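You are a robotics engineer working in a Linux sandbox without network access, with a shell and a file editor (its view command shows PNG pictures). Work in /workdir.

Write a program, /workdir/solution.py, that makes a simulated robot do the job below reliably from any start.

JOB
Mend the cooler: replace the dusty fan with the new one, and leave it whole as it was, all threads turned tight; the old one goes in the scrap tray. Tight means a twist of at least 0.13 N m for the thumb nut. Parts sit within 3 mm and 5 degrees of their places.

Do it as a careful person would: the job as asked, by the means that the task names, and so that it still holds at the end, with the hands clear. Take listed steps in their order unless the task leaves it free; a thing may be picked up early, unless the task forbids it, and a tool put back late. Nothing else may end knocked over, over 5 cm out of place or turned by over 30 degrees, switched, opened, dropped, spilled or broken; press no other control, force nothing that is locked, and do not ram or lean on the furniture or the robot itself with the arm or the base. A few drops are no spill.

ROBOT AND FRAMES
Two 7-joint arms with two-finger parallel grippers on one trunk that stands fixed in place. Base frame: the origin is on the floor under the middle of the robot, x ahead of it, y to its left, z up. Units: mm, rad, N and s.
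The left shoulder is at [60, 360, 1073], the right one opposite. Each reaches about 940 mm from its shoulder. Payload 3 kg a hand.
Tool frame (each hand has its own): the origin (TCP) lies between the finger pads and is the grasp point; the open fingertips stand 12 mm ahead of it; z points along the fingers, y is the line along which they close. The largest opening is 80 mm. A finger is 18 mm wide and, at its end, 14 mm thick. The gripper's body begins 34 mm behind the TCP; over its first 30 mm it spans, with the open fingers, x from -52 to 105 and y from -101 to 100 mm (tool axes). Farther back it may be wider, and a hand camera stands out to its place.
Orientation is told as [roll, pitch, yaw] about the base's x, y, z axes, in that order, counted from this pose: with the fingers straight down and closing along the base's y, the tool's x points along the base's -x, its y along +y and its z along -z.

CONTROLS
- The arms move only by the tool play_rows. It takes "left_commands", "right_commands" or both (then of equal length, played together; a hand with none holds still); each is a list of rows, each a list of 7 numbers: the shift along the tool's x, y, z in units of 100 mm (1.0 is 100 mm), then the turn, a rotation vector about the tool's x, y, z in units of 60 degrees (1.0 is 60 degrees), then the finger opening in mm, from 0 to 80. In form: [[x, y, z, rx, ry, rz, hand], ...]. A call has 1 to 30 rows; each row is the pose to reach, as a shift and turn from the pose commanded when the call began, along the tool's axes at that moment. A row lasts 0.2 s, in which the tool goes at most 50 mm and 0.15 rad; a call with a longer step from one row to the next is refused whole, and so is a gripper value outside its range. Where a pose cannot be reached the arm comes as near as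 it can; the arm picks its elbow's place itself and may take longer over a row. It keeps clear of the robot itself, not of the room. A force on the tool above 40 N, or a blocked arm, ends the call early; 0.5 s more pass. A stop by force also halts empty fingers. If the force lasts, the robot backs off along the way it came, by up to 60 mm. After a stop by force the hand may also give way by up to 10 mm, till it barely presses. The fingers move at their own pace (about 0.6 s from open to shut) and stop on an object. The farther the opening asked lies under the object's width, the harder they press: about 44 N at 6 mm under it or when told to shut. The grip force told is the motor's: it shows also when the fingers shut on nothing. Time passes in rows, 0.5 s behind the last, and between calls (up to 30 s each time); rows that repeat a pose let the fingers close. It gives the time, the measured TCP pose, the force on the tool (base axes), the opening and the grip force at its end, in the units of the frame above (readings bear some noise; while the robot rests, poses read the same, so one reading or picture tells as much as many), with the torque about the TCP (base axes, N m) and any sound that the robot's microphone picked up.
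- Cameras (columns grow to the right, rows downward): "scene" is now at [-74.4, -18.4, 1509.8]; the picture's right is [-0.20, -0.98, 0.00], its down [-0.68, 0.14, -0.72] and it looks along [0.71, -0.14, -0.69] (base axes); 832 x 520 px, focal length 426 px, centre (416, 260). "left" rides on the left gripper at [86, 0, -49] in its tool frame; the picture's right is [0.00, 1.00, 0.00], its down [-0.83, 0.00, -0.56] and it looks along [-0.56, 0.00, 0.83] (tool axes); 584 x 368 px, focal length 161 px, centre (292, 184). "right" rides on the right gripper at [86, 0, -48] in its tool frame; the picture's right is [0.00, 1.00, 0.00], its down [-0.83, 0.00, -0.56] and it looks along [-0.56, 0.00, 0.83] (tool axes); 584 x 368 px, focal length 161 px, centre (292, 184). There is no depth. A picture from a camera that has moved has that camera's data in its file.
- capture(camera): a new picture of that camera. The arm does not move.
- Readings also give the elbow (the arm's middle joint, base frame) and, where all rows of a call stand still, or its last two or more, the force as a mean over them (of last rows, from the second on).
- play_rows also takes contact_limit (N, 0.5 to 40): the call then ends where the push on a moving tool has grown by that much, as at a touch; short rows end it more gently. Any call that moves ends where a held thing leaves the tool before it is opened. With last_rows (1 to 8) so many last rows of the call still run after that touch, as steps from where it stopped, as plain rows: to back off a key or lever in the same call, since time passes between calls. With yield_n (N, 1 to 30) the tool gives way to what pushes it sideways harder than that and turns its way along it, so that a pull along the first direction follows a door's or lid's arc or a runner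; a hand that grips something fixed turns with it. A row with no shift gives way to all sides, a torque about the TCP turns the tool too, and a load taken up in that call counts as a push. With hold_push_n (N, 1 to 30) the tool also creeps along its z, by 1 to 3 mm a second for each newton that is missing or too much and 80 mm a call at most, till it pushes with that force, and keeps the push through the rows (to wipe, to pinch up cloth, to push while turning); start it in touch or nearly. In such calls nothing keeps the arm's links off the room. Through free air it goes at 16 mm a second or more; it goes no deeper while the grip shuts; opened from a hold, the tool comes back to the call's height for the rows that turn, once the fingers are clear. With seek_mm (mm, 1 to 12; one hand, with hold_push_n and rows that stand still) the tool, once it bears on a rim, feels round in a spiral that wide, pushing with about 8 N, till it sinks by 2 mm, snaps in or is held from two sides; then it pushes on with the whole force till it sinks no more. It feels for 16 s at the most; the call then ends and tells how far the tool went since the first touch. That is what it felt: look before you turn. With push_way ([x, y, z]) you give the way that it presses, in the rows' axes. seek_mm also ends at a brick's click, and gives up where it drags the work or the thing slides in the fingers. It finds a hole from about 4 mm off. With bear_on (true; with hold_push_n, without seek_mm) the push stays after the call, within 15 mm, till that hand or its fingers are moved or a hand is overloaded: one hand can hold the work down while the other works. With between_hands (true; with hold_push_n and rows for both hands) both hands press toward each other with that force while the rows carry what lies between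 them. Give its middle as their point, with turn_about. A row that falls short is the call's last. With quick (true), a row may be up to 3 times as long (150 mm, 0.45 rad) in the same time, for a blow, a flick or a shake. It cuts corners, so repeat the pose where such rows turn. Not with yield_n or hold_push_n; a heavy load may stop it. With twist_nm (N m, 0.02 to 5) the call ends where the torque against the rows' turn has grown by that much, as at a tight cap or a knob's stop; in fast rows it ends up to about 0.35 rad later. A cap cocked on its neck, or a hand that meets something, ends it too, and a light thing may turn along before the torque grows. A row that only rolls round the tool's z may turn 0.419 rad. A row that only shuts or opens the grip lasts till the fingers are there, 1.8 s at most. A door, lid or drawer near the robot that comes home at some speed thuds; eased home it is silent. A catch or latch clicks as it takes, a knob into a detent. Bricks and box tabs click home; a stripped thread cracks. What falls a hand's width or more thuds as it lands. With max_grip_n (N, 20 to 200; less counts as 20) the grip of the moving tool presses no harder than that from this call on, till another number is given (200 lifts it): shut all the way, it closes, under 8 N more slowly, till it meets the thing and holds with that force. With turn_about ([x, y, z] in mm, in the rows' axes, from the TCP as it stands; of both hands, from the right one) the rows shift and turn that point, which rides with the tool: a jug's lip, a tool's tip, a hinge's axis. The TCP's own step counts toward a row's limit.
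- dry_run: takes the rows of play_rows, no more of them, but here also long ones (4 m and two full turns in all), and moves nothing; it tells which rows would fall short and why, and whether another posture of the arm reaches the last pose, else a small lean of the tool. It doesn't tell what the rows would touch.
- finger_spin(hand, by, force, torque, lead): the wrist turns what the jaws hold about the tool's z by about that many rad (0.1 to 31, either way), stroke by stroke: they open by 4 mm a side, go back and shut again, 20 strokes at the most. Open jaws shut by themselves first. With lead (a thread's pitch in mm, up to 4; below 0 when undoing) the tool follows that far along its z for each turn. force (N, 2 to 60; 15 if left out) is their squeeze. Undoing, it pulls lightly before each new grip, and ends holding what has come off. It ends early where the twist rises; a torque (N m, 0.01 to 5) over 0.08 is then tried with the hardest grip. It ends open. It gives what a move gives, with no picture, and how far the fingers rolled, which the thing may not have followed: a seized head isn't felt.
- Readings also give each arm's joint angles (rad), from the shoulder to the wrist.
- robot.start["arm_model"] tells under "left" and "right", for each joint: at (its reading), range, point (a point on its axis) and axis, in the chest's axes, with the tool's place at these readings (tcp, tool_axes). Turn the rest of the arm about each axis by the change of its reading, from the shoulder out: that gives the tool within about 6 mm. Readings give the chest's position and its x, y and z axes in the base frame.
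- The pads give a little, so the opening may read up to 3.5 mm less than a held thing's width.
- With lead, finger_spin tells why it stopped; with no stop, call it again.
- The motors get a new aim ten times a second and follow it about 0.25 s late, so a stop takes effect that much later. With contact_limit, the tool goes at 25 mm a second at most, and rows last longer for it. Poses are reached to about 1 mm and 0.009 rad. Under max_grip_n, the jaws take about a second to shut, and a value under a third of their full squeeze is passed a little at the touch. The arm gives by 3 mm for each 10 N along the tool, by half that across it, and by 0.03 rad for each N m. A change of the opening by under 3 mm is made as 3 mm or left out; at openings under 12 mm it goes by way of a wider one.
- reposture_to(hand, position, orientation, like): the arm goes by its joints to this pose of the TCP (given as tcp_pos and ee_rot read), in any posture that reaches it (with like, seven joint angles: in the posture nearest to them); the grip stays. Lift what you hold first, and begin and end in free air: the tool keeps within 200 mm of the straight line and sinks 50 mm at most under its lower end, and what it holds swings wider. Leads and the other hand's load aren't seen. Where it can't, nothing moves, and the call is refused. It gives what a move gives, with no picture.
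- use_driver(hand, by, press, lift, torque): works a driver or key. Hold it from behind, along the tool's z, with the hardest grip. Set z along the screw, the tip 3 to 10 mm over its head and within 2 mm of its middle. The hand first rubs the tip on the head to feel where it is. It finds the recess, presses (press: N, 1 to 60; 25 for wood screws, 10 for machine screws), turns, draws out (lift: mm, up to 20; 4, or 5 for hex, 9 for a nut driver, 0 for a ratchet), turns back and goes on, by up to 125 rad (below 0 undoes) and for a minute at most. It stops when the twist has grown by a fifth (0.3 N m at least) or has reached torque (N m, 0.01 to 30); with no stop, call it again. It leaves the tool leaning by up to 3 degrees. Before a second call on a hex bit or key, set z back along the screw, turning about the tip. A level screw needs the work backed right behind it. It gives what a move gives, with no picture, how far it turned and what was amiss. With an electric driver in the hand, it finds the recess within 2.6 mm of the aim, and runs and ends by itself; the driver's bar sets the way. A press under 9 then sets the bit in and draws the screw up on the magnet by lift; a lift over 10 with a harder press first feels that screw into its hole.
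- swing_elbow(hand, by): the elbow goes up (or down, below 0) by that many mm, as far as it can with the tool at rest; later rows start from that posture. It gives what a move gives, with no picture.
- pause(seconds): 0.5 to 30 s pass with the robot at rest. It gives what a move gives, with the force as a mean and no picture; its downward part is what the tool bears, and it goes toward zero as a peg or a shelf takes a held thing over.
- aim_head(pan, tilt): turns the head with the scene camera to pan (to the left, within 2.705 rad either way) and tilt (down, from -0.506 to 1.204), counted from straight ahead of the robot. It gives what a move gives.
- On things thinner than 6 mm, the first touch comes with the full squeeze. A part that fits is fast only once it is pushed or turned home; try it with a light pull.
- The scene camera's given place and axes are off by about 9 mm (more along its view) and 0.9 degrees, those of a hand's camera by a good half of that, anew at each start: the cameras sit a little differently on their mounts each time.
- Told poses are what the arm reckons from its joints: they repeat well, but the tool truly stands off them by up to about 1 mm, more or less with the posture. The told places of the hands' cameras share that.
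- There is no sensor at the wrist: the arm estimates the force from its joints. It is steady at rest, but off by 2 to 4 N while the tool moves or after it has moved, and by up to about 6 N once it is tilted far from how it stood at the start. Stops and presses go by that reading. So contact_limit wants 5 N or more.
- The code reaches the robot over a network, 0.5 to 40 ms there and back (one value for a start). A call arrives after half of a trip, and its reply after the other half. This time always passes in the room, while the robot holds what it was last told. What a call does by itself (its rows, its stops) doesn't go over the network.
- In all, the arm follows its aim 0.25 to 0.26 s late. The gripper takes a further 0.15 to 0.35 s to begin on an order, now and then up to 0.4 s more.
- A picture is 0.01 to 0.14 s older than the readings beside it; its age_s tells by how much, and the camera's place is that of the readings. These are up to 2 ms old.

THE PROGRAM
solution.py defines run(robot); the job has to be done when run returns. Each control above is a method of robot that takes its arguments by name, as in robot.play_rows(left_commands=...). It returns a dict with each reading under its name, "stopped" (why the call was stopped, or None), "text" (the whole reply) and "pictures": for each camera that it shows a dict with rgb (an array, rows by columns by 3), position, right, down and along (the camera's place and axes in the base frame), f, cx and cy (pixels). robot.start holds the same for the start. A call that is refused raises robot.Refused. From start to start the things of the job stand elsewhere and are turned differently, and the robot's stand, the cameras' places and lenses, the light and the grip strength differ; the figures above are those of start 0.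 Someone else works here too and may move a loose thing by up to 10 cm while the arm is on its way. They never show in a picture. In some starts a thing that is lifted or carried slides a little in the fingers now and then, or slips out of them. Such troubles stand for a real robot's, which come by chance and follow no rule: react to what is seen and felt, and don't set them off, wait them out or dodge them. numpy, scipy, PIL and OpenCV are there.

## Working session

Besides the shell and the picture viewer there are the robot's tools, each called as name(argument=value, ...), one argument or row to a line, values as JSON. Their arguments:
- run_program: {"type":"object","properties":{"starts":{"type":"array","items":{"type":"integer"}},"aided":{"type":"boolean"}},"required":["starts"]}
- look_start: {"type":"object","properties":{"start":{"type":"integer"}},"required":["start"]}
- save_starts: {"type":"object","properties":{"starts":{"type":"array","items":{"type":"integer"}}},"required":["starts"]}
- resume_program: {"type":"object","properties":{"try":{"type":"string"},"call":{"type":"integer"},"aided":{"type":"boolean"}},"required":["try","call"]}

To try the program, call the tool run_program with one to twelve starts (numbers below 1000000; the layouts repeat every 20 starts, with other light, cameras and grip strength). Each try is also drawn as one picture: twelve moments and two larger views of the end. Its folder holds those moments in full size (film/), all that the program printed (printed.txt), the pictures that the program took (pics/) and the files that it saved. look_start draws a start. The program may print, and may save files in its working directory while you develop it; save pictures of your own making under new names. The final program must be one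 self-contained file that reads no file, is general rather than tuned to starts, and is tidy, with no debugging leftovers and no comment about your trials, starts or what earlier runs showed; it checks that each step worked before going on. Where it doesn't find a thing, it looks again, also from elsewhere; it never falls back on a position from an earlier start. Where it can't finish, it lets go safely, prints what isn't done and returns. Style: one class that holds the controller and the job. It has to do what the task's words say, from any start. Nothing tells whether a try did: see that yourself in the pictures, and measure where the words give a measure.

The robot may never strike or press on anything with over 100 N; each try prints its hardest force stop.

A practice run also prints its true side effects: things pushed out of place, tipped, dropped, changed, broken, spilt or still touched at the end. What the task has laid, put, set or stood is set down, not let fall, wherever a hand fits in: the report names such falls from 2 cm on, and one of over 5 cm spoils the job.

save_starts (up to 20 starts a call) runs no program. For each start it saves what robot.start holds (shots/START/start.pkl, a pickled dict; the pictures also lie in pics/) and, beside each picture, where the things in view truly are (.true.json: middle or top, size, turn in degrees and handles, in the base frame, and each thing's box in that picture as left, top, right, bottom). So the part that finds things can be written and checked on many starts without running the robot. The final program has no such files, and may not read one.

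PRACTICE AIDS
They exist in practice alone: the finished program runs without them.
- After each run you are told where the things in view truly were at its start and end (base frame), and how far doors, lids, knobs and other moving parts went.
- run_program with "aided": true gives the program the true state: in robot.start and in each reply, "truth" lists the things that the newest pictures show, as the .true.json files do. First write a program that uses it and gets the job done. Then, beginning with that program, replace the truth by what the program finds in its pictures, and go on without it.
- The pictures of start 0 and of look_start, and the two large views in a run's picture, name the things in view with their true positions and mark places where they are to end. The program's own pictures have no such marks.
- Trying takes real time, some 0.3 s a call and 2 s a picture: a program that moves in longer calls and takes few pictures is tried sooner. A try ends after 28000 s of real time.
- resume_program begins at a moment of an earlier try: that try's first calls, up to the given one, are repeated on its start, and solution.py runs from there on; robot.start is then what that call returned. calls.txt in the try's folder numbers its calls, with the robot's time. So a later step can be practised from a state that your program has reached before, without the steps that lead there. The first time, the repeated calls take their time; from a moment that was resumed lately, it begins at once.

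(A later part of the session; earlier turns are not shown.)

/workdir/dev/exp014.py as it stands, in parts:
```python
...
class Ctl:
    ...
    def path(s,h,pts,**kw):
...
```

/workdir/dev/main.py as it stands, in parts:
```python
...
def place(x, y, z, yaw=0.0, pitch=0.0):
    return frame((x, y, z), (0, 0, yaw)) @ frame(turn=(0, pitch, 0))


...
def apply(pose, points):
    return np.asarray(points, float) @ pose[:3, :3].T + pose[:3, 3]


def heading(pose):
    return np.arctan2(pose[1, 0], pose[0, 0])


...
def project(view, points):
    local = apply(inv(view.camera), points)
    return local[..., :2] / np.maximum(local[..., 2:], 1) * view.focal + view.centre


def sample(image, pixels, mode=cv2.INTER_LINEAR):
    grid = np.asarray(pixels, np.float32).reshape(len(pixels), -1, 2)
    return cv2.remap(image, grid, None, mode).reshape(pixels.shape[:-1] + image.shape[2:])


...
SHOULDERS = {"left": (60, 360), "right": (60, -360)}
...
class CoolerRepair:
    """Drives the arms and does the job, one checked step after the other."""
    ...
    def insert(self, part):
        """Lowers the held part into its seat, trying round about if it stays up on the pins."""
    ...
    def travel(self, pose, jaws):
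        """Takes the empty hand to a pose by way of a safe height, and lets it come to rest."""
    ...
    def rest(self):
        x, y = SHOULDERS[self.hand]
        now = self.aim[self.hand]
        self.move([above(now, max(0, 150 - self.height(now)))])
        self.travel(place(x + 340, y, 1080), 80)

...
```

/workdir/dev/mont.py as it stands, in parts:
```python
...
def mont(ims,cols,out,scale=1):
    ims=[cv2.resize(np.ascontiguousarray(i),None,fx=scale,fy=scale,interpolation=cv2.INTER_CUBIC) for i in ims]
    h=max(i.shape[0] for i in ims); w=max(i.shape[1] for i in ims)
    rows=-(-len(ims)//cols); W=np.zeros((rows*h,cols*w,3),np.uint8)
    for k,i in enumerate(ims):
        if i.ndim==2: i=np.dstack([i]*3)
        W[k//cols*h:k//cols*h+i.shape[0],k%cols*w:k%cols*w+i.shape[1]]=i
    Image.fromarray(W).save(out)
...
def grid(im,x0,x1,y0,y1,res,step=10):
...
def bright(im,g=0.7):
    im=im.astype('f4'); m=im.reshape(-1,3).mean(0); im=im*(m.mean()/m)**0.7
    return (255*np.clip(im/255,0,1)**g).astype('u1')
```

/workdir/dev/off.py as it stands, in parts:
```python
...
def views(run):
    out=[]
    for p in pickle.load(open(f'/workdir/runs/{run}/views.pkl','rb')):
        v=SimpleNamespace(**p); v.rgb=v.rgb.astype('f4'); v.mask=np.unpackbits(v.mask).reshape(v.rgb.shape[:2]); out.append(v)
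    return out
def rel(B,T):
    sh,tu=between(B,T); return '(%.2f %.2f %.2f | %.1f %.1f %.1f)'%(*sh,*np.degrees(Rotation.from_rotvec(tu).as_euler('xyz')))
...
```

run_program(
  starts=[1,3,6,8],
  aided=true,
)

```text
start 1: the program ran to its end; ended at 874 s after 424 calls; force stops 0; side effects: none; picture: runs/017_start1/film.png
truly, at the start (base frame, mm): new fan middle [463.0, 60.0, 746.0], turned -150.0 degrees; copper heat pipe middle [548.0, -131.0, 762.0], turned -90.0 degrees; clamp bar middle [540.0, -78.0, 777.0], turned -90.0 degrees; thumb nut middle [540.0, -48.0, 781.0], turned -90.0 degrees; thumb nut middle [540.0, -108.0, 781.0], turned -90.0 degrees; dusty fan middle [504.0, -172.0, 760.0], turned -90.0 degrees; scrap tray top [547.0, -345.0, 744.0], turned -90.0 degrees; scrap tray middle [547.0, -345.0, 751.0], turned -90.0 degrees; leaflet middle [766.0, -172.0, 873.0], turned -88.0 degrees; rubber foot middle [407.0, 265.0, 746.0], turned -95.0 degrees; rubber foot middle [467.0, 265.0, 746.0], turned -81.0 degrees; plug block middle [537.0, 265.0, 750.0], turned -82.0 degrees; battery cover middle [487.0, 345.0, 750.0], turned 2.0 degrees
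truly, at the end (base frame, mm): new fan middle [504.0, -172.0, 760.0], turned -90.0 degrees; copper heat pipe middle [549.0, -130.0, 762.0], turned -90.0 degrees; clamp bar middle [540.0, -77.0, 777.0], turned -90.0 degrees; thumb nut middle [540.0, -48.0, 781.0], turned -151.0 degrees; thumb nut middle [540.0, -108.0, 781.0], turned 75.0 degrees; dusty fan middle [547.0, -346.0, 750.0], turned -90.0 degrees; scrap tray top [547.0, -345.0, 744.0], turned -90.0 degrees; battery cover middle [487.0, 345.0, 750.0], turned 2.0 degrees; battery cell middle [395.0, 450.0, 753.0], turned -180.0 degrees; rubber foot middle [407.0, 265.0, 746.0], turned -95.0 degrees; rubber foot middle [467.0, 265.0, 746.0], turned -81.0 degrees; scrap tray middle [547.0, -345.0, 751.0], turned -90.0 degrees; plug block middle [537.0, 265.0, 750.0], turned -82.0 degrees; protection board middle [442.0, 550.0, 753.0], turned -90.0 degrees; cell holder middle [403.0, 550.0, 745.0], turned -90.0 degrees
Done: the cooler has its new fan and the dusty one lies in the scrap tray.

start 3: the program ran to its end; ended at 611 s after 340 calls; force stops 1, the hardest at 40 N; side effects: none; picture: runs/017_start3/film.png
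truly, at the start (base frame, mm): new fan middle [538.0, 3.0, 746.0], turned -32.0 degrees; copper heat pipe middle [698.0, -131.0, 762.0], turned -90.0 degrees; clamp bar middle [690.0, -78.0, 777.0], turned -90.0 degrees; thumb nut middle [690.0, -48.0, 781.0], turned -90.0 degrees; thumb nut middle [690.0, -108.0, 781.0], turned -90.0 degrees; dusty fan middle [654.0, -172.0, 760.0], turned -90.0 degrees; scrap tray top [697.0, -345.0, 744.0], turned -90.0 degrees; scrap tray middle [697.0, -345.0, 751.0], turned -90.0 degrees; rubber foot middle [557.0, 265.0, 746.0], turned -95.0 degrees; rubber foot middle [617.0, 265.0, 746.0], turned -81.0 degrees; plug block middle [687.0, 265.0, 750.0], turned -82.0 degrees; battery cover middle [637.0, 345.0, 750.0], turned 2.0 degrees; battery cell middle [545.0, 450.0, 753.0], turned -180.0 degrees
truly, at the end (base frame, mm): new fan middle [654.0, -172.0, 760.0], turned -90.0 degrees; copper heat pipe middle [698.0, -130.0, 762.0], turned -90.0 degrees; clamp bar middle [581.0, -172.0, 746.0], turned -90.0 degrees; thumb nut middle [650.0, 33.0, 746.0], turned -83.0 degrees; thumb nut middle [530.0, -107.0, 746.0], turned -1.0 degrees; dusty fan middle [696.0, -346.0, 750.0], turned -89.0 degrees; scrap tray top [697.0, -345.0, 744.0], turned -90.0 degrees; battery cell middle [545.0, 450.0, 753.0], turned -180.0 degrees; rubber foot middle [557.0, 265.0, 746.0], turned -95.0 degrees; battery cover middle [637.0, 345.0, 750.0], turned 2.0 degrees; rubber foot middle [617.0, 265.0, 746.0], turned -81.0 degrees; cell holder middle [553.0, 550.0, 745.0], turned -90.0 degrees; protection board middle [592.0, 550.0, 753.0], turned -90.0 degrees; plug block middle [687.0, 265.0, 750.0], turned -82.0 degrees; scrap tray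 middle [697.0, -345.0, 751.0], turned -90.0 degrees
Stopped: the arm met something on its way. Not done: fit the clamp bar; tighten the right thumb nut; tighten the left thumb nut; check the whole.

start 6: the program ran to its end; ended at 892 s after 439 calls; force stops 0; side effects: none; picture: runs/017_start6/film.png
truly, at the start (base frame, mm): new fan middle [495.0, 115.0, 746.0], turned -76.0 degrees; copper heat pipe middle [598.0, -131.0, 762.0], turned -90.0 degrees; clamp bar middle [590.0, -78.0, 777.0], turned -90.0 degrees; thumb nut middle [590.0, -48.0, 781.0], turned -90.0 degrees; thumb nut middle [590.0, -108.0, 781.0], turned -90.0 degrees; dusty fan middle [554.0, -172.0, 760.0], turned -90.0 degrees; scrap tray top [597.0, -345.0, 744.0], turned -90.0 degrees; scrap tray middle [597.0, -345.0, 751.0], turned -90.0 degrees; rubber foot middle [457.0, 265.0, 746.0], turned -95.0 degrees; rubber foot middle [517.0, 265.0, 746.0], turned -81.0 degrees; plug block middle [587.0, 265.0, 750.0], turned -82.0 degrees; leaflet middle [832.0, -111.0, 873.0], turned -84.0 degrees
truly, at the end (base frame, mm): new fan middle [554.0, -172.0, 760.0], turned -90.0 degrees; copper heat pipe middle [598.0, -131.0, 762.0], turned -90.0 degrees; clamp bar middle [590.0, -77.0, 777.0], turned -90.0 degrees; thumb nut middle [590.0, -48.0, 781.0], turned -149.0 degrees; thumb nut middle [590.0, -108.0, 781.0], turned -155.0 degrees; dusty fan middle [598.0, -346.0, 750.0], turned -90.0 degrees; scrap tray top [597.0, -345.0, 744.0], turned -90.0 degrees; battery cell middle [445.0, 450.0, 753.0], turned 180.0 degrees; rubber foot middle [457.0, 265.0, 746.0], turned -95.0 degrees; battery cover middle [537.0, 345.0, 750.0], turned 2.0 degrees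; rubber foot middle [517.0, 265.0, 746.0], turned -81.0 degrees; protection board middle [492.0, 550.0, 753.0], turned -90.0 degrees; scrap tray middle [597.0, -345.0, 751.0], turned -90.0 degrees; plug block middle [587.0, 265.0, 750.0], turned -82.0 degrees; cell holder middle [453.0, 550.0, 745.0], turned -90.0 degrees
Done: the cooler has its new fan and the dusty one lies in the scrap tray.

start 8: the program ran to its end; ended at 899 s after 448 calls; force stops 0; side effects: none; picture: runs/017_start8/film.png
truly, at the start (base frame, mm): new fan middle [702.0, 131.0, 746.0], turned 84.0 degrees; copper heat pipe middle [698.0, -131.0, 762.0], turned -90.0 degrees; clamp bar middle [690.0, -78.0, 777.0], turned -90.0 degrees; thumb nut middle [690.0, -48.0, 781.0], turned -90.0 degrees; thumb nut middle [690.0, -108.0, 781.0], turned -90.0 degrees; dusty fan middle [654.0, -172.0, 760.0], turned -90.0 degrees; scrap tray top [697.0, -345.0, 744.0], turned -90.0 degrees; rubber foot middle [557.0, 265.0, 746.0], turned -95.0 degrees; rubber foot middle [617.0, 265.0, 746.0], turned -81.0 degrees; plug block middle [687.0, 265.0, 750.0], turned -82.0 degrees; scrap tray middle [697.0, -345.0, 751.0], turned -90.0 degrees; battery cover middle [637.0, 345.0, 750.0], turned 2.0 degrees
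truly, at the end (base frame, mm): new fan middle [654.0, -172.0, 760.0], turned -90.0 degrees; copper heat pipe middle [698.0, -131.0, 762.0], turned -90.0 degrees; clamp bar middle [690.0, -77.0, 777.0], turned -90.0 degrees; thumb nut middle [690.0, -48.0, 781.0], turned -123.0 degrees; thumb nut middle [690.0, -108.0, 781.0], turned -99.0 degrees; dusty fan middle [697.0, -346.0, 750.0], turned -90.0 degrees; scrap tray top [697.0, -345.0, 744.0], turned -90.0 degrees; battery cell middle [545.0, 450.0, 753.0], turned -180.0 degrees; rubber foot middle [557.0, 265.0, 746.0], turned -95.0 degrees; battery cover middle [637.0, 345.0, 750.0], turned 2.0 degrees; rubber foot middle [617.0, 265.0, 746.0], turned -81.0 degrees; cell holder middle [553.0, 550.0, 745.0], turned -90.0 degrees; protection board middle [592.0, 550.0, 753.0], turned -90.0 degrees; plug block middle [687.0, 265.0, 750.0], turned -82.0 degrees; scrap tray middle [697.0, -345.0, 751.0], turned -90.0 degrees
Done: the cooler has its new fan and the dusty one lies in the scrap tray.
```

```bash
cd /workdir; for s in 1 3 6 8; do echo == $s; grep -hE "swing|!!|END" runs/017_start$s/log.txt | cut -c1-190 | sed 's/^ *//' | head -14; done; tail -42 runs/017_start3/log.txt | cut -c1-200
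```

```text
== 1
swing {'hand': 'right', 'by': 200} (-34, -266.8) -> (-34, -266.8) None tcp moved [ 0.  -0.2  0.1] dt 1.3
swing {'hand': 'right', 'by': 200} (-67, -319.9) -> (-42, -297.9) None tcp moved [0.  0.1 0.1] dt 1.5
swing {'hand': 'right', 'by': 200} (-68, -323.0) -> (-30, -291.1) None tcp moved [0.  0.3 0. ] dt 1.7
swing {'hand': 'right', 'by': 200} (-65, -223.0) -> (-31, -201.1) None tcp moved [0.1 0.  0.4] dt 1.0
swing {'hand': 'right', 'by': 200} (-31, -211.0) -> (-31, -211.0) None tcp moved [0. 0. 0.] dt 0.9
swing {'hand': 'right', 'by': 200} (-32, -211.1) -> (-32, -211.1) None tcp moved [ 0.2 -0.1 -0.2] dt 0.8
swing {'hand': 'right', 'by': 200} (-33, -202.0) -> (-33, -202.0) None tcp moved [0. 0. 0.] dt 0.8
swing {'hand': 'right', 'by': 200} (-36, -178.9) -> (-36, -178.9) None tcp moved [ 0.  -0.1  0. ] dt 0.8
swing {'hand': 'right', 'by': 200} (-36, -191.1) -> (-36, -191.1) None tcp moved [-0.1  0.   0. ] dt 0.9
swing {'hand': 'right', 'by': 200} (-39, -186.1) -> (-39, -186.1) None tcp moved [ 0.1 -0.1  0. ] dt 0.8
swing {'hand': 'right', 'by': 200} (-52, -334.9) -> (-51, -334.9) None tcp moved [ 0.1 -0.6 -0.3] dt 0.9
swing {'hand': 'right', 'by': 200} (-31, -294.0) -> (-31, -294.0) None tcp moved [ 0.2  0.  -0.1] dt 0.8
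swing {'hand': 'right', 'by': 200} (-39, -211.0) -> (-39, -211.0) None tcp moved [0.  0.  0.1] dt 0.8
swing {'hand': 'right', 'by': 200} (-40, -228.9) -> (-40, -228.9) None tcp moved [0. 0. 0.] dt 0.9
== 3
swing {'hand': 'right', 'by': 200} (-69, -318.0) -> (-49, -299.0) None tcp moved [-0.2  0.1  0.1] dt 1.5
swing {'hand': 'right', 'by': 200} (-40, -309.0) -> (-40, -308.9) None tcp moved [-0.1  0.1  0.1] dt 1.3
swing {'hand': 'right', 'by': 200} (-94, -345.0) -> (-30, -286.2) None tcp moved [ 0.1  0.  -0.5] dt 1.8
!! call 253 stopped in row 6 (right hand): the held thing left the tool; the commanded pose is now the measured one
!! call 275 stopped in row 7 (right hand): the arm was blocked (forearm on something outside); the commanded pose is now the measured one
swing {'hand': 'right', 'by': 200} (-59, -424.0) -> (-16, -382.0) None tcp moved [-0.3  0.5  0.2] dt 1.3
swing {'hand': 'left', 'by': 200} (33, 179.0) -> (32, 177.9) None tcp moved [ 0.2 -0.3  0.2] dt 0.9
swing {'hand': 'right', 'by': 200} (-43, -402.8) -> (-43, -402.8) None tcp moved [ 0.  -0.2  0. ] dt 0.8
!! call 305 stopped in row 7 (right hand): the arm was blocked; the commanded pose is now the measured one
swing {'hand': 'right', 'by': 200} (-61, -425.8) -> (-17, -383.1) None tcp moved [ 0.   0.5 -0.1] dt 1.3
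swing {'hand': 'left', 'by': 200} (36, 180.0) -> (36, 179.7) None tcp moved [-0.2 -0.2 -0.4] dt 0.9
swing {'hand': 'right', 'by': 200} (-44, -403.9) -> (-44, -403.9) None tcp moved [ 0.   0.  -0.1] dt 0.8
!! short 321 (-109.0 -94.4 47.8 | 0.0 0.0 90.2) (-111.8 -93.2 46.6 | 0.2 -0.1 90.4) [0.429, 0.515, -0.073, 2.192, 0.089, 0.44, -1.292]
!! call 335 stopped in row 7 (right hand): the force on the tool passed its limit at 40 N (the readings are from after the stop); the commanded pose is now the measured one
== 6
swing {'hand': 'right', 'by': 200} (-32, -262.0) -> (-32, -262.0) None tcp moved [-0.1  0.  -0.2] dt 1.2
swing {'hand': 'right', 'by': 200} (-70, -321.0) -> (-53, -306.0) None tcp moved [-0.4  0.1  0.4] dt 1.4
swing {'hand': 'right', 'by': 200} (-33, -304.0) -> (-33, -304.0) None tcp moved [0.  0.  0.1] dt 1.3
swing {'hand': 'right', 'by': 200} (-84, -336.9) -> (-57, -312.9) None tcp moved [ 0.4 -0.2  0.7] dt 1.6
swing {'hand': 'right', 'by': 200} (-33, -263.0) -> (-34, -262.9) None tcp moved [ 0.  -0.1 -0.1] dt 0.9
swing {'hand': 'right', 'by': 200} (-35, -224.9) -> (-35, -224.9) None tcp moved [0.2 0.  0. ] dt 0.8
swing {'hand': 'right', 'by': 200} (-35, -208.2) -> (-35, -208.2) None tcp moved [0. 0. 0.] dt 0.9
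swing {'hand': 'right', 'by': 200} (-36, -226.0) -> (-36, -226.0) None tcp moved [0.  0.1 0.2] dt 0.8
swing {'hand': 'right', 'by': 200} (-35, -223.1) -> (-35, -223.1) None tcp moved [0.  0.1 0. ] dt 0.8
swing {'hand': 'right', 'by': 200} (-36, -208.9) -> (-36, -208.8) None tcp moved [0. 0. 0.] dt 0.9
swing {'hand': 'right', 'by': 200} (-36, -223.8) -> (-36, -223.8) None tcp moved [0.  0.  0.1] dt 0.8
swing {'hand': 'right', 'by': 200} (-33, -270.8) -> (-33, -270.8) None tcp moved [0.  0.  0.2] dt 0.9
swing {'hand': 'right', 'by': 200} (-34, -288.0) -> (-34, -288.0) None tcp moved [0. 0. 0.] dt 0.9
swing {'hand': 'right', 'by': 200} (-34, -284.1) -> (-34, -284.1) None tcp moved [-0.2  0.  -0.2] dt 0.9
== 8
swing {'hand': 'right', 'by': 200} (-32, -256.1) -> (-31, -255.9) None tcp moved [ 0.  -0.3  0.2] dt 1.3
swing {'hand': 'right', 'by': 200} (-76, -321.9) -> (-65, -311.9) None tcp moved [-0.1  0.  -0.1] dt 1.4
swing {'hand': 'right', 'by': 200} (-33, -269.9) -> (-33, -269.9) None tcp moved [0.2 0.  0.2] dt 1.2
swing {'hand': 'right', 'by': 200} (-55, -321.1) -> (-55, -321.1) None tcp moved [0.1 0.  0.2] dt 1.3
swing {'hand': 'right', 'by': 200} (-105, -353.0) -> (-55, -306.1) None tcp moved [0.7 0.4 1. ] dt 1.6
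swing {'hand': 'right', 'by': 200} (-30, -244.0) -> (-31, -244.0) None tcp moved [0.  0.1 0. ] dt 0.9
swing {'hand': 'left', 'by': 200} (50, 410.1) -> (50, 410.1) None tcp moved [ 0.   0.2 -0.1] dt 0.8
swing {'hand': 'right', 'by': 200} (-46, -405.9) -> (-46, -405.9) None tcp moved [ 0.  -0.1  0. ] dt 0.8
swing {'hand': 'right', 'by': 200} (-39, -295.0) -> (-39, -295.0) None tcp moved [ 0.1  0.  -0.1] dt 0.8
swing {'hand': 'right', 'by': 200} (-38, -275.9) -> (-38, -275.9) None tcp moved [ 0.  -0.1  0.2] dt 0.9
swing {'hand': 'right', 'by': 200} (-39, -294.8) -> (-39, -294.8) None tcp moved [-0.1  0.2 -0.2] dt 0.8
swing {'hand': 'right', 'by': 200} (-40, -211.1) -> (-40, -211.1) None tcp moved [0.  0.  0.2] dt 0.8
swing {'hand': 'right', 'by': 200} (-45, -233.9) -> (-45, -233.9) None tcp moved [0.  0.1 0.2] dt 0.9
swing {'hand': 'right', 'by': 200} (-45, -231.0) -> (-45, -231.0) None tcp moved [0.1 0.  0.1] dt 0.8
     swing {'hand': 'left', 'by': 200} (33, 179.0) -> (32, 177.9) None tcp moved [ 0.2 -0.3  0.2] dt 0.9
     swing {'hand': 'right', 'by': 200} (-43, -402.8) -> (-43, -402.8) None tcp moved [ 0.  -0.2  0. ] dt 0.8
     fit [70, 71] (-109.2 -94.8 0.6 | 0.1 -0.0 -180.0) q 0.91
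     fit [70, 71] (-109.2 -94.8 0.6 | 0.1 -0.0 -180.0) q 0.91
   < locate  ('(-109.2 -94.8 0.6 | 0.1 -0.0 -180.0)', [([-109.0, -93.6, 5.3], 0.0, 0)])
   > pick clamp bar t=550
     > reach_for clamp bar -0.00 t=550
     < reach_for False ('right', '(-108.8 -94.7 48.2 | 0.1 0.0 89.9)')
   < pick False 
   > locate clamp bar t=557
     fit [72, 73] (-109.0 -94.3 0.3 | 0.0 -0.2 0.2) q 0.83
     fit [72, 73] (-109.0 -94.4 0.3 | 0.0 -0.2 0.2) q 0.83
   < locate  ('(-109.0 -94.3 0.3 | 0.0 -0.2 0.2)', [([-109.0, -93.6, 5.3], 0.0, 0)])
   > pick clamp bar t=562
     > reach_for clamp bar -0.00 t=562
       !! call 305 stopped in row 7 (right hand): the arm was blocked; the commanded pose is now the measured one
       swing {'hand': 'right', 'by': 200} (-61, -425.8) -> (-17, -383.1) None tcp moved [ 0.   0.5 -0.1] dt 1.3
     < reach_for False ('left', '(-109.0 -94.5 47.3 | 0.1 0.1 -89.8)')
   < pick False 
   > locate clamp bar t=579
     swing {'hand': 'left', 'by': 200} (36, 180.0) -> (36, 179.7) None tcp moved [-0.2 -0.2 -0.4] dt 0.9
     swing {'hand': 'right', 'by': 200} (-44, -403.9) -> (-44, -403.9) None tcp moved [ 0.   0.  -0.1] dt 0.8
     !! short 321 (-109.0 -94.4 47.8 | 0.0 0.0 90.2) (-111.8 -93.2 46.6 | 0.2 -0.1 90.4) [0.429, 0.515, -0.073, 2.192, 0.089, 0.44, -1.292]
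     fit [74, 75] (-108.7 -94.6 -0.9 | -0.4 0.0 179.9) q 0.62
     fit [74, 75] (-108.7 -94.6 -0.9 | -0.4 0.0 179.9) q 0.61
   < locate  ('(-108.7 -94.6 -0.9 | -0.4 0.0 179.9)', [([-109.0, -93.6, 5.3], 0.0, 0)])
   > pick clamp bar t=591
     > reach_for clamp bar -0.00 t=591
     < reach_for False ('right', '(-108.8 -94.7 46.4 | 0.1 -0.1 89.9)')
   < pick False 
   > locate clamp bar t=598
     fit [76, 77] (-108.9 -94.2 0.1 | -0.0 -0.1 0.1) q 0.82
     fit [76, 77] (-108.9 -94.2 0.1 | -0.0 -0.1 0.1) q 0.82
   < locate  ('(-108.9 -94.2 0.1 | -0.0 -0.1 0.1)', [([-109.0, -93.6, 5.3], 0.0, 0)])
   > pick clamp bar t=603
     > reach_for clamp bar -0.00 t=603
       !! call 335 stopped in row 7 (right hand): the force on the tool passed its limit at 40 N (the readings are from after the stop); the commanded pose is now the measured one
       swing {'hand': 'right', 'by': 200} (-70, -434.0) -> (-41, -405.2) None tcp moved [-0.2 -1.   0.6] dt 1.1
       !! call 337 stopped in row 4 (right hand): the arm was blocked; the commanded pose is now the measured one
 > withdraw t=608
   swing {'hand': 'right', 'by': 200} (-64, -431.0) -> (-25, -392.0) None tcp moved [-0.2 -0.6  0.4] dt 1.0
 END t 611.4 cpu 9.901233935 calls 340 pics 78 elbow y -434.0
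```

```bash
cd /workdir && grep -n -B22 -A45 "call 253" runs/017_start3/log.txt | cut -c1-180; grep -c swing runs/017_start*/log.txt; grep END runs/017_start*/log.txt; grep -h "!!" runs/017_start{1,6,8}/log.txt
```

```text
215-   < pick True 
216-   > insert heat pipe t=461
217-     > feel_down (26.8 -25.6 35.3 | 0.0 0.0 90.0) inf t=468
218-     < feel_down 0.11 ('(27.5 -25.9 35.5 | 0.1 -0.4 90.0)', [0.5, -1.0, 0.1], 8.1)
219-   < insert True 
220-   > locate heat pipe t=473
221-     fit [57, 58] (-0.2 0.4 14.6 | 0.5 -0.4 -0.5) q 0.80
222-     fit [57, 58] (-0.2 0.4 14.6 | 0.6 -0.4 -0.5) q 0.80
223-   < locate  ('(-0.2 0.4 14.6 | 0.5 -0.4 -0.5)', [([8.0, -51.6, 21.3], 0.0, 0)])
224- > put_on clamp bar t=476
225-   > locate clamp bar t=480
226-     fit [60, 61] (-150.6 -118.9 0.0 | 0.1 0.0 0.0) q 0.73
227-     fit [60, 61] (-150.6 -118.9 0.0 | 0.1 0.0 0.0) q 0.73
228-   < locate  ('(-150.6 -118.9 0.0 | 0.1 0.0 0.0)', [([-150.0, -117.6, 5.3], 0.0, 0)])
229-   > pick clamp bar t=485
230-     > reach_for clamp bar -0.00 t=485
231-     < reach_for True ('right', '(-150.7 -118.7 17.5 | 0.2 -0.5 89.9)')
232-     > check_hold clamp bar t=492
233-       fit [62] (-151.0 -118.3 0.0 | 0.5 0.2 -0.2) q 0.77
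234-     < check_hold True (4.9, 56.2, '(-150.8 -118.7 0.0 | 0.5 0.2 -0.0)')
235-   < pick True 
236-   > insert clamp bar t=494
237:     !! call 253 stopped in row 6 (right hand): the held thing left the tool; the commanded pose is now the measured one
238-   < insert False 
239-   > lay_aside clamp bar t=499
240-   > locate clamp bar t=499
241-     fit [63, 64] (-0.4 0.3 53.5 | -0.1 -0.0 1.2) q 0.06
242-     fit [63, 64] (-6.3 -4.8 49.2 | -0.1 0.0 6.4) q 0.19
243-     fit [63, 64] (0.2 -0.0 52.6 | -4.1 -3.6 0.6) q 0.06
244-     fit [63, 64] (-6.7 -3.7 46.8 | -1.4 3.8 4.6) q 0.20
245-     > hunt clamp bar view t=502
246-       fit [63] (-85.5 -0.2 0.0 | 0.0 -0.0 0.1) q 0.45
247-       fit [63] (-85.5 -17.3 -0.0 | -0.0 -0.0 -0.2) q 0.41
248-       fit [63] (-85.4 8.8 0.0 | 0.0 -0.0 0.1) q 0.45
249-       fit [63] (-11.4 52.9 14.0 | 0.0 0.1 -90.4) q 0.40
250-       fit [63] (-29.2 49.1 14.0 | 0.0 0.0 -81.0) q 0.30
251-       fit [63] (-78.5 -14.1 14.0 | 0.0 -0.0 0.4) q 0.34
252-       fit [65] (-109.1 -94.4 0.1 | -0.1 -0.0 0.0) q 1.00
253-       fit [65] (-77.2 10.5 0.0 | -0.0 -0.0 -0.9) q 0.44
254-       fit [65] (-109.1 -84.7 0.1 | -0.0 -0.0 0.0) q 0.56
255-       fit [65] (-109.7 -92.7 13.8 | 0.1 0.0 -0.0) q 0.74
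256-       fit [65] (-80.4 1.9 14.1 | 0.0 -0.0 -0.1) q 0.58
257-       fit [65] (-109.7 -83.3 13.9 | 0.0 0.0 -0.0) q 0.53
258-     < hunt  ('(-109.1 -94.4 0.1 | -0.1 -0.0 0.0)', [([-109.0, -93.6, 5.3], 0.0, 0)])
259-     fit [66, 67] (-108.9 -95.0 0.4 | -0.1 -0.0 0.1) q 0.88
260-     fit [66, 67] (-108.9 -95.0 0.4 | -0.1 -0.0 0.1) q 0.88
261-   < locate  ('(-108.9 -95.0 0.4 | -0.1 -0.0 0.1)', [([-109.0, -93.6, 5.3], 0.0, 0)])
262-   > pick clamp bar t=511
263-     > reach_for clamp bar -0.00 t=511
264-     < reach_for False ('right', '(-108.9 -94.3 47.6 | 0.0 0.0 89.9)')
265-   < pick False 
266-   > locate clamp bar t=516
267-     fit [68, 69] (-109.3 -94.4 0.6 | -0.0 -0.1 0.1) q 0.88
268-     fit [68, 69] (-109.3 -94.4 0.6 | -0.0 -0.1 0.1) q 0.88
269-   < locate  ('(-109.3 -94.4 0.6 | -0.0 -0.1 0.1)', [([-109.0, -93.6, 5.3], 0.0, 0)])
270-   > pick clamp bar t=522
271-     > reach_for clamp bar -0.00 t=522
272-       !! call 275 stopped in row 7 (right hand): the arm was blocked (forearm on something outside); the commanded pose is now the measured one
273-       swing {'hand': 'right', 'by': 200} (-59, -424.0) -> (-16, -382.0) None tcp moved [-0.3  0.5  0.2] dt 1.3
274-     < reach_for False ('left', '(-109.2 -94.4 47.5 | 0.0 -0.4 -89.8)')
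275-   < pick False 
276-   > locate clamp bar t=538
277-     swing {'hand': 'left', 'by': 200} (33, 179.0) -> (32, 177.9) None tcp moved [ 0.2 -0.3  0.2] dt 0.9
278-     swing {'hand': 'right', 'by': 200} (-43, -402.8) -> (-43, -402.8) None tcp moved [ 0.  -0.2  0. ] dt 0.8
279-     fit [70, 71] (-109.2 -94.8 0.6 | 0.1 -0.0 -180.0) q 0.91
280-     fit [70, 71] (-109.2 -94.8 0.6 | 0.1 -0.0 -180.0) q 0.91
281-   < locate  ('(-109.2 -94.8 0.6 | 0.1 -0.0 -180.0)', [([-109.0, -93.6, 5.3], 0.0, 0)])
282-   > pick clamp bar t=550
runs/017_start1/log.txt:20
runs/017_start3/log.txt:11
runs/017_start6/log.txt:17
runs/017_start8/log.txt:18
runs/017_start1/log.txt: END t 874.4 cpu 9.9979496 calls 424 pics 96 elbow y -430.1
runs/017_start3/log.txt: END t 611.4 cpu 9.901233935 calls 340 pics 78 elbow y -434.0
runs/017_start6/log.txt: END t 891.5 cpu 10.128877595 calls 439 pics 98 elbow y -429.1
runs/017_start8/log.txt: END t 899.0 cpu 9.294676289 calls 448 pics 98 elbow y -414.9
   !! call 422 stopped in row 5 (right hand): the arm was blocked; the commanded pose is now the measured one
   !! call 437 stopped in row 8 (right hand): the arm was blocked; the commanded pose is now the measured one
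```

View /workdir/runs/017_start3/film.png

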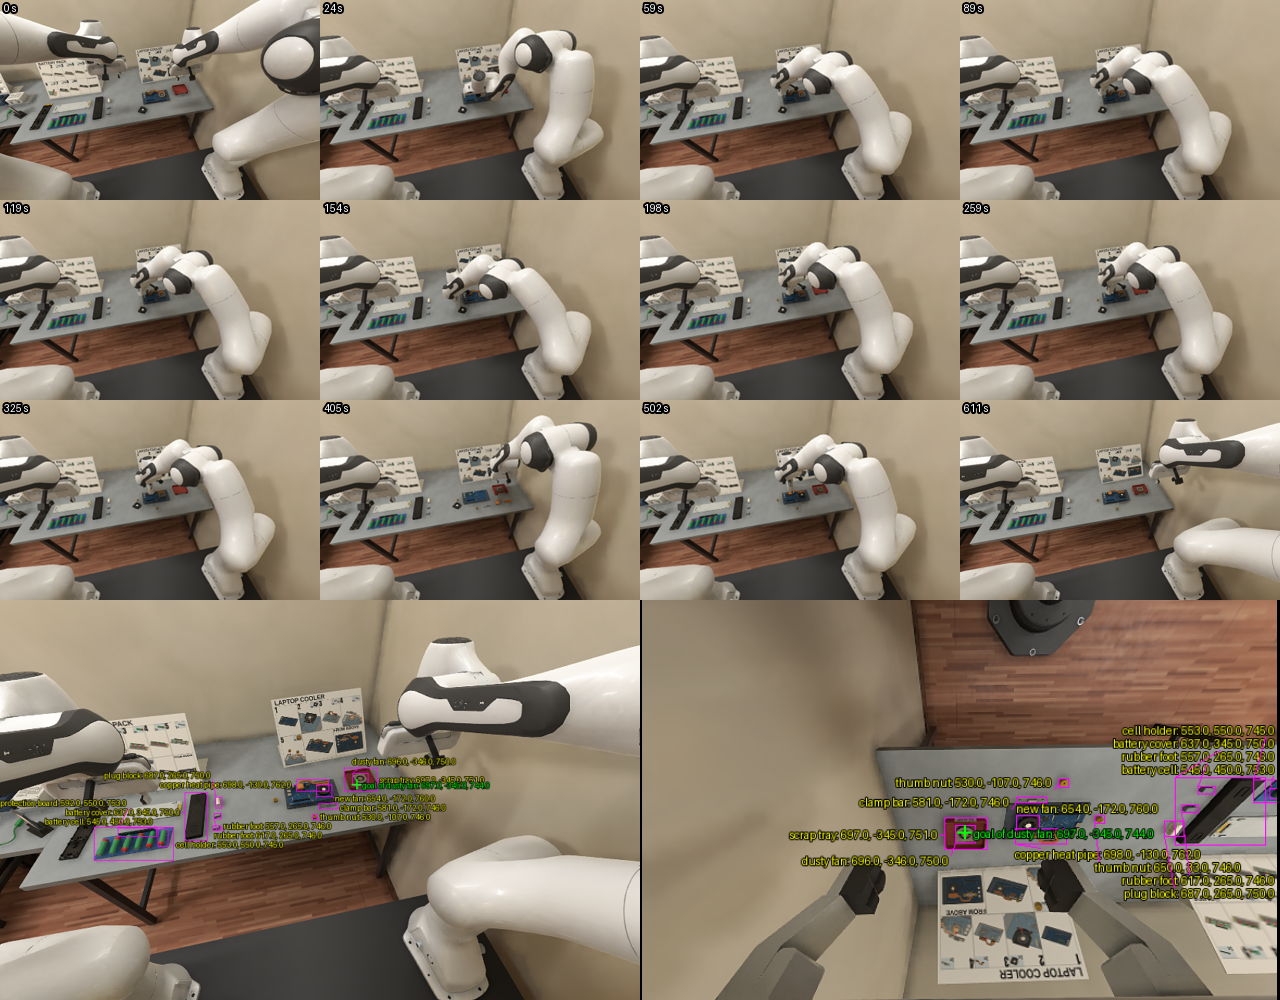

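```bash
cd /workdir && cat > /tmp/t10.py <<'E'
import sys; sys.path.insert(0,'/workdir/dev')
from off import *
from mont import grid
V=views('017_start3')
def plan(v,z,x0,x1,y0,y1,res):
    xs=np.arange(x1,x0,-res); ys=np.arange(y1,y0,-res); X,Y=np.meshgrid(xs,ys,indexing='ij')
    P=apply(v.board,np.stack([X,Y,np.full_like(X,z)],-1)); im=sample(v.rgb,project(v,P),cv2.INTER_CUBIC)
    return grid(bright(np.clip(im,0,255)),x0,x1,y0,y1,res,20)
for i,v in enumerate(V):
    if 40<i<72: print(i,rel(v.board,v.told),end='; ')
mont([plan(V[66],14,-130,60,-160,80,.33),plan(V[65],14,-130,60,-160,80,.33),cv2.resize(bright(V[67].rgb)[60:300,140:444],None,fx=2.39,fy=2.39,interpolation=cv2.INTER_CUBIC),cv2.resize(bright(V[6].rgb)[60:300,140:444],None,fx=2.39,fy=2.39,interpolation=cv2.INTER_CUBIC)],2,'v/b.png')
E
python /tmp/t10.py
```

```text
41 (18.05 -267.70 164.76 | 0.1 0.0 0.1); 42 (-32.45 -267.97 139.66 | 0.1 0.0 0.1); 43 (64.75 -267.34 73.26 | 0.1 0.0 0.1); 44 (15.16 -268.11 48.66 | 0.1 0.1 0.1); 45 (-59.91 -0.51 260.36 | 0.3 0.1 0.1); 46 (-121.08 129.81 71.06 | 0.2 -0.3 57.5); 47 (-147.73 87.48 46.16 | 0.2 -0.3 57.5); 48 (-61.23 163.89 70.66 | 0.1 -0.1 48.9); 49 (-94.28 125.45 45.16 | 0.1 -0.1 49.0); 50 (-94.68 124.85 14.46 | -0.1 0.6 48.9); 51 (21.82 -93.20 83.76 | -0.1 -0.3 0.9); 52 (-27.78 -93.76 59.26 | -0.1 -0.4 0.9); 53 (-61.11 0.29 260.16 | 0.2 -0.3 0.2); 54 (-112.47 -176.28 74.86 | 0.0 0.0 89.1); 55 (-113.20 -226.18 49.66 | 0.0 0.0 88.9); 56 (-113.50 -225.48 20.66 | 0.1 0.9 89.1); 57 (27.56 23.61 90.16 | -0.3 -0.2 90.0); 58 (27.33 -26.29 65.26 | -0.4 -0.3 90.0); 59 (-60.51 -0.81 259.76 | 0.2 -0.2 0.2); 60 (-150.21 -68.73 71.86 | -0.2 0.0 89.9); 61 (-150.45 -118.73 46.36 | -0.2 0.0 89.9); 62 (-150.75 -118.73 17.56 | 0.2 -0.5 90.0); 63 (0.22 50.87 123.56 | 0.1 -0.1 89.9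); 64 (0.69 0.48 98.66 | 0.1 -0.2 89.7); 65 (-39.85 -40.18 169.96 | 0.1 0.0 -0.0); 66 (-108.65 -43.87 72.46 | 0.0 0.0 89.9); 67 (-108.58 -94.07 47.56 | 0.0 0.0 89.9); 68 (-58.08 -94.30 72.16 | 0.1 -0.1 -0.0); 69 (-109.18 -94.67 47.76 | 0.1 -0.1 -0.0); 70 (-109.25 -43.97 72.96 | -0.2 -0.1 90.4); 71 (-108.58 -94.77 48.86 | -0.2 -0.1 90.3); 
```

View /workdir/v/b.png

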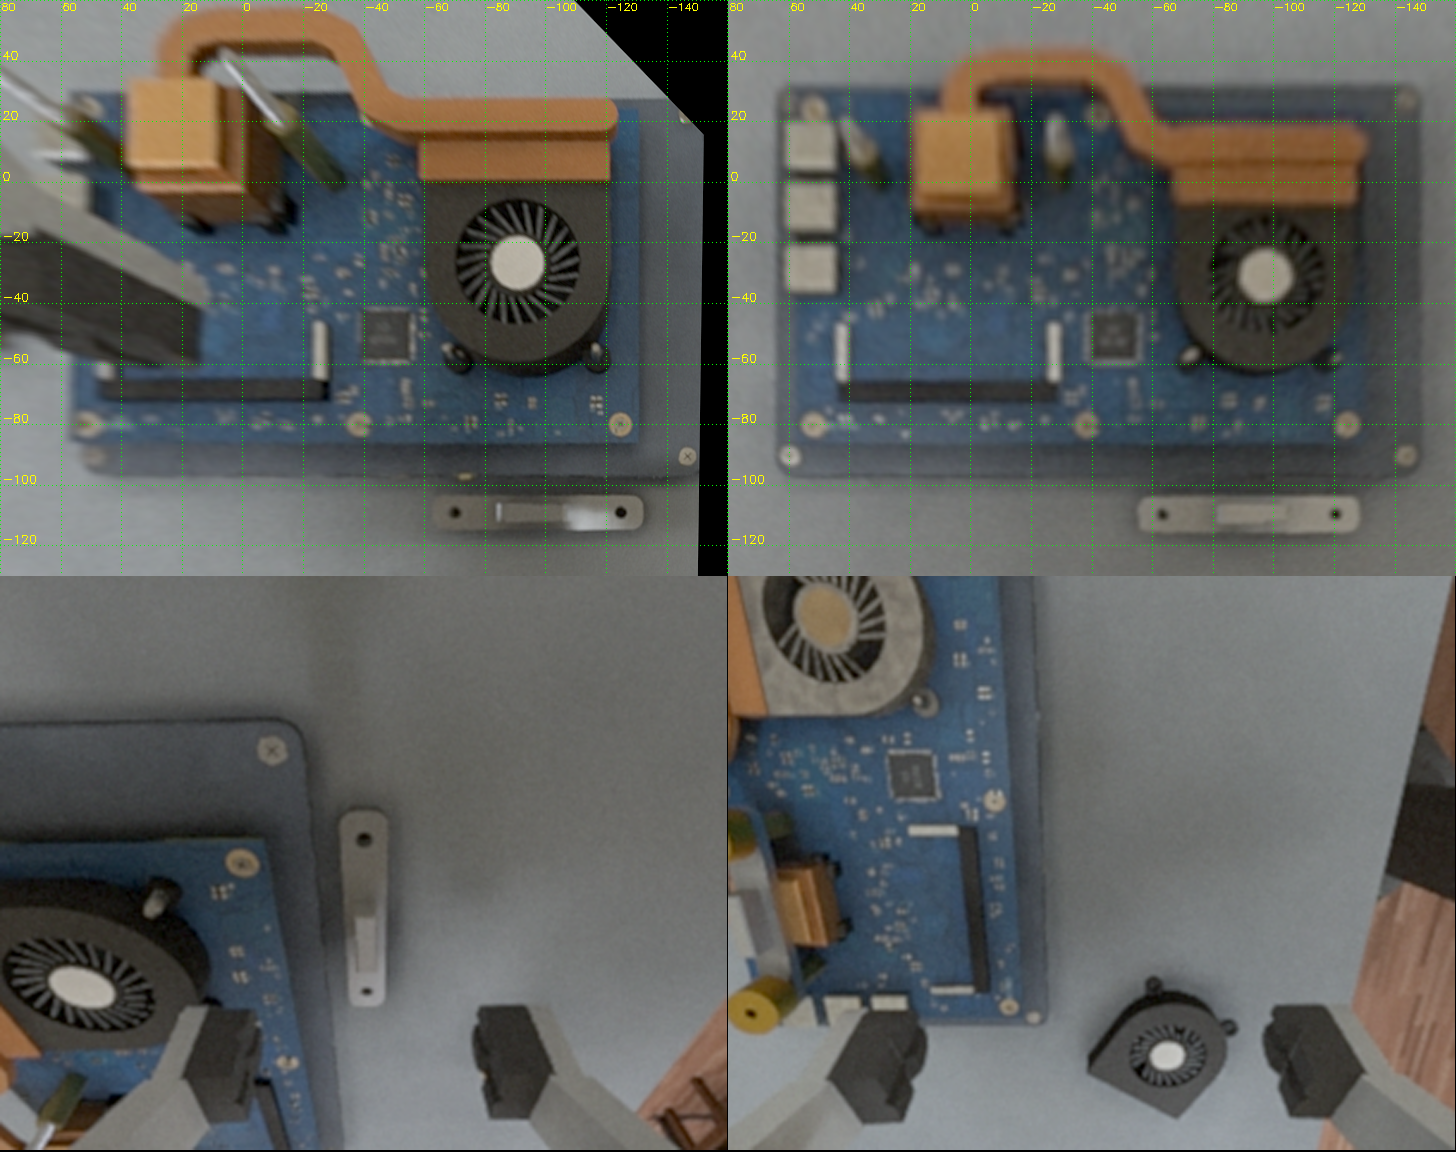

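```bash
cd /workdir && cat dev/main.py > solution.py && cat >> solution.py <<'E'

def run(robot):
    c = CoolerRepair(robot); c.hand='right'
    c.raise_elbow=lambda:None
    def show(tag):
        r=c.reading; sh=np.array(SHOULDERS['right']); x,y=np.array(r['right_tcp_pos'][:2])-sh
        print(tag,'t %.1f'%r['time_s'],'lean',round((r['right_elbow'][:2]-sh)@(-y,x)/np.hypot(x,y)),np.round(r['right_elbow']),np.round(r['right_joint angles'],2),np.round(r['right_tcp_pos'],1),r['stopped'])
    def rep(d):
        p=c.aim['right']; q=np.array(c.reading['right_joint angles']); az=np.arctan2(p[1,3]+360,p[0,3]-60)
        like=[az+d,q[1],-d*0.8,q[3],0,q[5],az-heading(p)]
        try: c.reading=robot.reposture_to(hand='right',position=p[:3,3].tolist(),orientation=Rotation.from_matrix(p[:3,:3]).as_euler('xyz').tolist(),like=[float(a) for a in like]); show(' rep %.1f'%d)
        except robot.Refused as e: print('refused',e)
    c.hand='left'; c.rest(); c.hand='right'
    for p in [place(540,-100,880,0),place(540,-100,880,pi/2),place(540,-100,880,pi)]:
        c.travel(p,80); show('at'); 
    rep(0); rep(0.3)
    c.travel(place(540,-100,880,0),80); show('back'); rep(0); rep(0.2)
    c.travel(place(547,-345,880,0),80); show('tray'); 
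    c.travel(place(547,-300,880,pi/2),80); show('tray90'); rep(0.2); rep(0.4)
    c.travel(place(400,-200,1080,0),80); show('rest'); rep(0)
    c.travel(place(380,-230,880,pi/2),80); show('near90'); rep(0); rep(0.3)
    for k in range(5): c.travel(place(540,-100,880,pi/2),80); c.travel(place(480,-60,1000,0),80); show('loop')
E
```

```text
(no output)
```

run_program(
  starts=[1],
  aided=true,
)

```text
start 1: the program ran to its end; ended at 75 s after 29 calls; force stops 0; side effects: none; picture: runs/018_start1/film.png
truly, at the start (base frame, mm): new fan middle [463.0, 60.0, 746.0], turned -150.0 degrees; copper heat pipe middle [548.0, -131.0, 762.0], turned -90.0 degrees; clamp bar middle [540.0, -78.0, 777.0], turned -90.0 degrees; thumb nut middle [540.0, -48.0, 781.0], turned -90.0 degrees; thumb nut middle [540.0, -108.0, 781.0], turned -90.0 degrees; dusty fan middle [504.0, -172.0, 760.0], turned -90.0 degrees; scrap tray top [547.0, -345.0, 744.0], turned -90.0 degrees; scrap tray middle [547.0, -345.0, 751.0], turned -90.0 degrees; leaflet middle [766.0, -172.0, 873.0], turned -88.0 degrees; rubber foot middle [407.0, 265.0, 746.0], turned -95.0 degrees; rubber foot middle [467.0, 265.0, 746.0], turned -81.0 degrees; plug block middle [537.0, 265.0, 750.0], turned -82.0 degrees; battery cover middle [487.0, 345.0, 750.0], turned 2.0 degrees
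truly, at the end (base frame, mm): new fan middle [463.0, 60.0, 746.0], turned -150.0 degrees; copper heat pipe middle [548.0, -131.0, 762.0], turned -90.0 degrees; clamp bar middle [540.0, -78.0, 777.0], turned -90.0 degrees; thumb nut middle [540.0, -48.0, 781.0], turned -90.0 degrees; thumb nut middle [540.0, -108.0, 781.0], turned -90.0 degrees; dusty fan middle [504.0, -172.0, 760.0], turned -90.0 degrees; scrap tray top [547.0, -345.0, 744.0], turned -90.0 degrees; battery cover middle [487.0, 345.0, 750.0], turned 2.0 degrees; battery cell middle [395.0, 450.0, 753.0], turned -180.0 degrees; leaflet middle [766.0, -172.0, 873.0], turned -88.0 degrees; rubber foot middle [407.0, 265.0, 746.0], turned -95.0 degrees; rubber foot middle [467.0, 265.0, 746.0], turned -81.0 degrees; plug block middle [537.0, 265.0, 750.0], turned -82.0 degrees; protection board middle [442.0, 550.0, 753.0], turned -90.0 degrees; scrap tray middle [547.0, -345.0, 751.0], turned -90.0 degrees; cell holder middle [403.0, 550.0, 745.0], turned -90.0 degrees
at t 5.6 lean -20 [ 218. -297. 1352.] [ 0.27  0.3   0.22  2.24 -0.11  0.62  0.57] [539.6 -99.7 879.7] None
at t 9.1 lean -42 [ 228. -317. 1350.] [ 0.04  0.32  0.45  2.23 -0.24  0.63 -0.9 ] [ 539.6 -100.1  880.1] None
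at t 12.6 lean -75 [ 243. -346. 1343.] [-0.22  0.38  0.71  2.22 -0.41  0.66 -2.37] [ 539.5 -100.1  879.8] None
 rep 0.0 t 14.4 lean -7 [ 212. -286. 1352.] [ 0.41  0.29  0.08  2.24 -0.04  0.62 -2.62] [540.1 -99.9 879.9] None
 rep 0.3 t 15.5 lean 18 [ 200. -264. 1352.] [ 0.69  0.29 -0.19  2.23  0.1   0.62 -2.71] [539.9 -99.4 880.2] None
back t 21.4 lean 72 [ 173. -217. 1344.] [ 1.19  0.38 -0.69  2.22  0.39  0.66  0.22] [540.2 -99.9 880.2] None
 rep 0.0 t 23.2 lean 3 [ 207. -277. 1353.] [ 0.52  0.29 -0.03  2.24  0.01  0.61  0.49] [ 540.2 -100.   879.8] None
 rep 0.2 t 24.1 lean 12 [ 203. -269. 1352.] [ 0.63  0.29 -0.13  2.24  0.07  0.61  0.45] [540.  -99.7 879.7] None
tray t 26.3 lean 15 [ 189. -341. 1372.] [ 0.32  0.16 -0.28  2.44  0.09  0.55 -0.03] [ 546.9 -345.1  879.4] None
tray90 t 29.8 lean 4 [ 191. -340. 1372.] [ 0.19  0.16 -0.07  2.43  0.01  0.55 -1.46] [ 547.2 -300.   879.9] None
 rep 0.2 t 30.6 lean 8 [ 190. -336. 1372.] [ 0.27  0.16 -0.15  2.43  0.04  0.55 -1.48] [ 547.1 -300.8  880. ] None
 rep 0.4 t 31.5 lean 14 [ 190. -330. 1371.] [ 0.38  0.17 -0.25  2.43  0.07  0.55 -1.5 ] [ 547.2 -300.   880.2] None
rest t 35.0 lean 3 [ -25. -397. 1386.] [ 0.42 -0.54  0.02  2.58  0.01  1.1   0.43] [ 400.3 -200.4 1080.2] None
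 rep 0.0 t 35.8 lean 3 [ -25. -397. 1386.] [ 0.42 -0.54  0.02  2.58  0.01  1.1   0.43] [ 400.3 -200.4 1080.1] None
near90 t 39.3 lean -21 [  86. -372. 1398.] [ 0.66 -0.2  -0.32  2.89 -0.15  0.45 -1.08] [ 380.2 -230.4  879.9] None
 rep 0.0 t 40.6 lean -1 [  78. -354. 1399.] [ 0.4  -0.2  -0.02  2.9  -0.02  0.45 -1.17] [ 380.2 -230.4  880.4] None
 rep 0.3 t 41.6 lean -14 [  83. -366. 1399.] [ 0.57 -0.2  -0.21  2.89 -0.1   0.45 -1.11] [ 380.2 -230.2  880.3] None
loop t 47.1 lean 0 [ 125. -314. 1390.] [ 0.8  -0.01 -0.18  2.28 -0.    0.87  0.62] [ 479.6  -60.4 1000.2] None
loop t 54.1 lean -1 [ 125. -314. 1390.] [ 0.83 -0.01 -0.21  2.28 -0.    0.87  0.62] [ 479.7  -59.9 1000. ] None
loop t 61.1 lean -1 [ 126. -314. 1390.] [ 0.85 -0.01 -0.23  2.27  0.    0.87  0.62] [480.3 -60.  999.8] None
loop t 68.2 lean -1 [ 126. -314. 1390.] [ 0.85 -0.01 -0.23  2.27  0.    0.88  0.62] [ 479.9  -60.3 1000.1] None
loop t 75.2 lean -1 [ 126. -314. 1389.] [ 0.87 -0.01 -0.25  2.27  0.    0.88  0.62] [ 480.4  -60.3 1000.4] None
```

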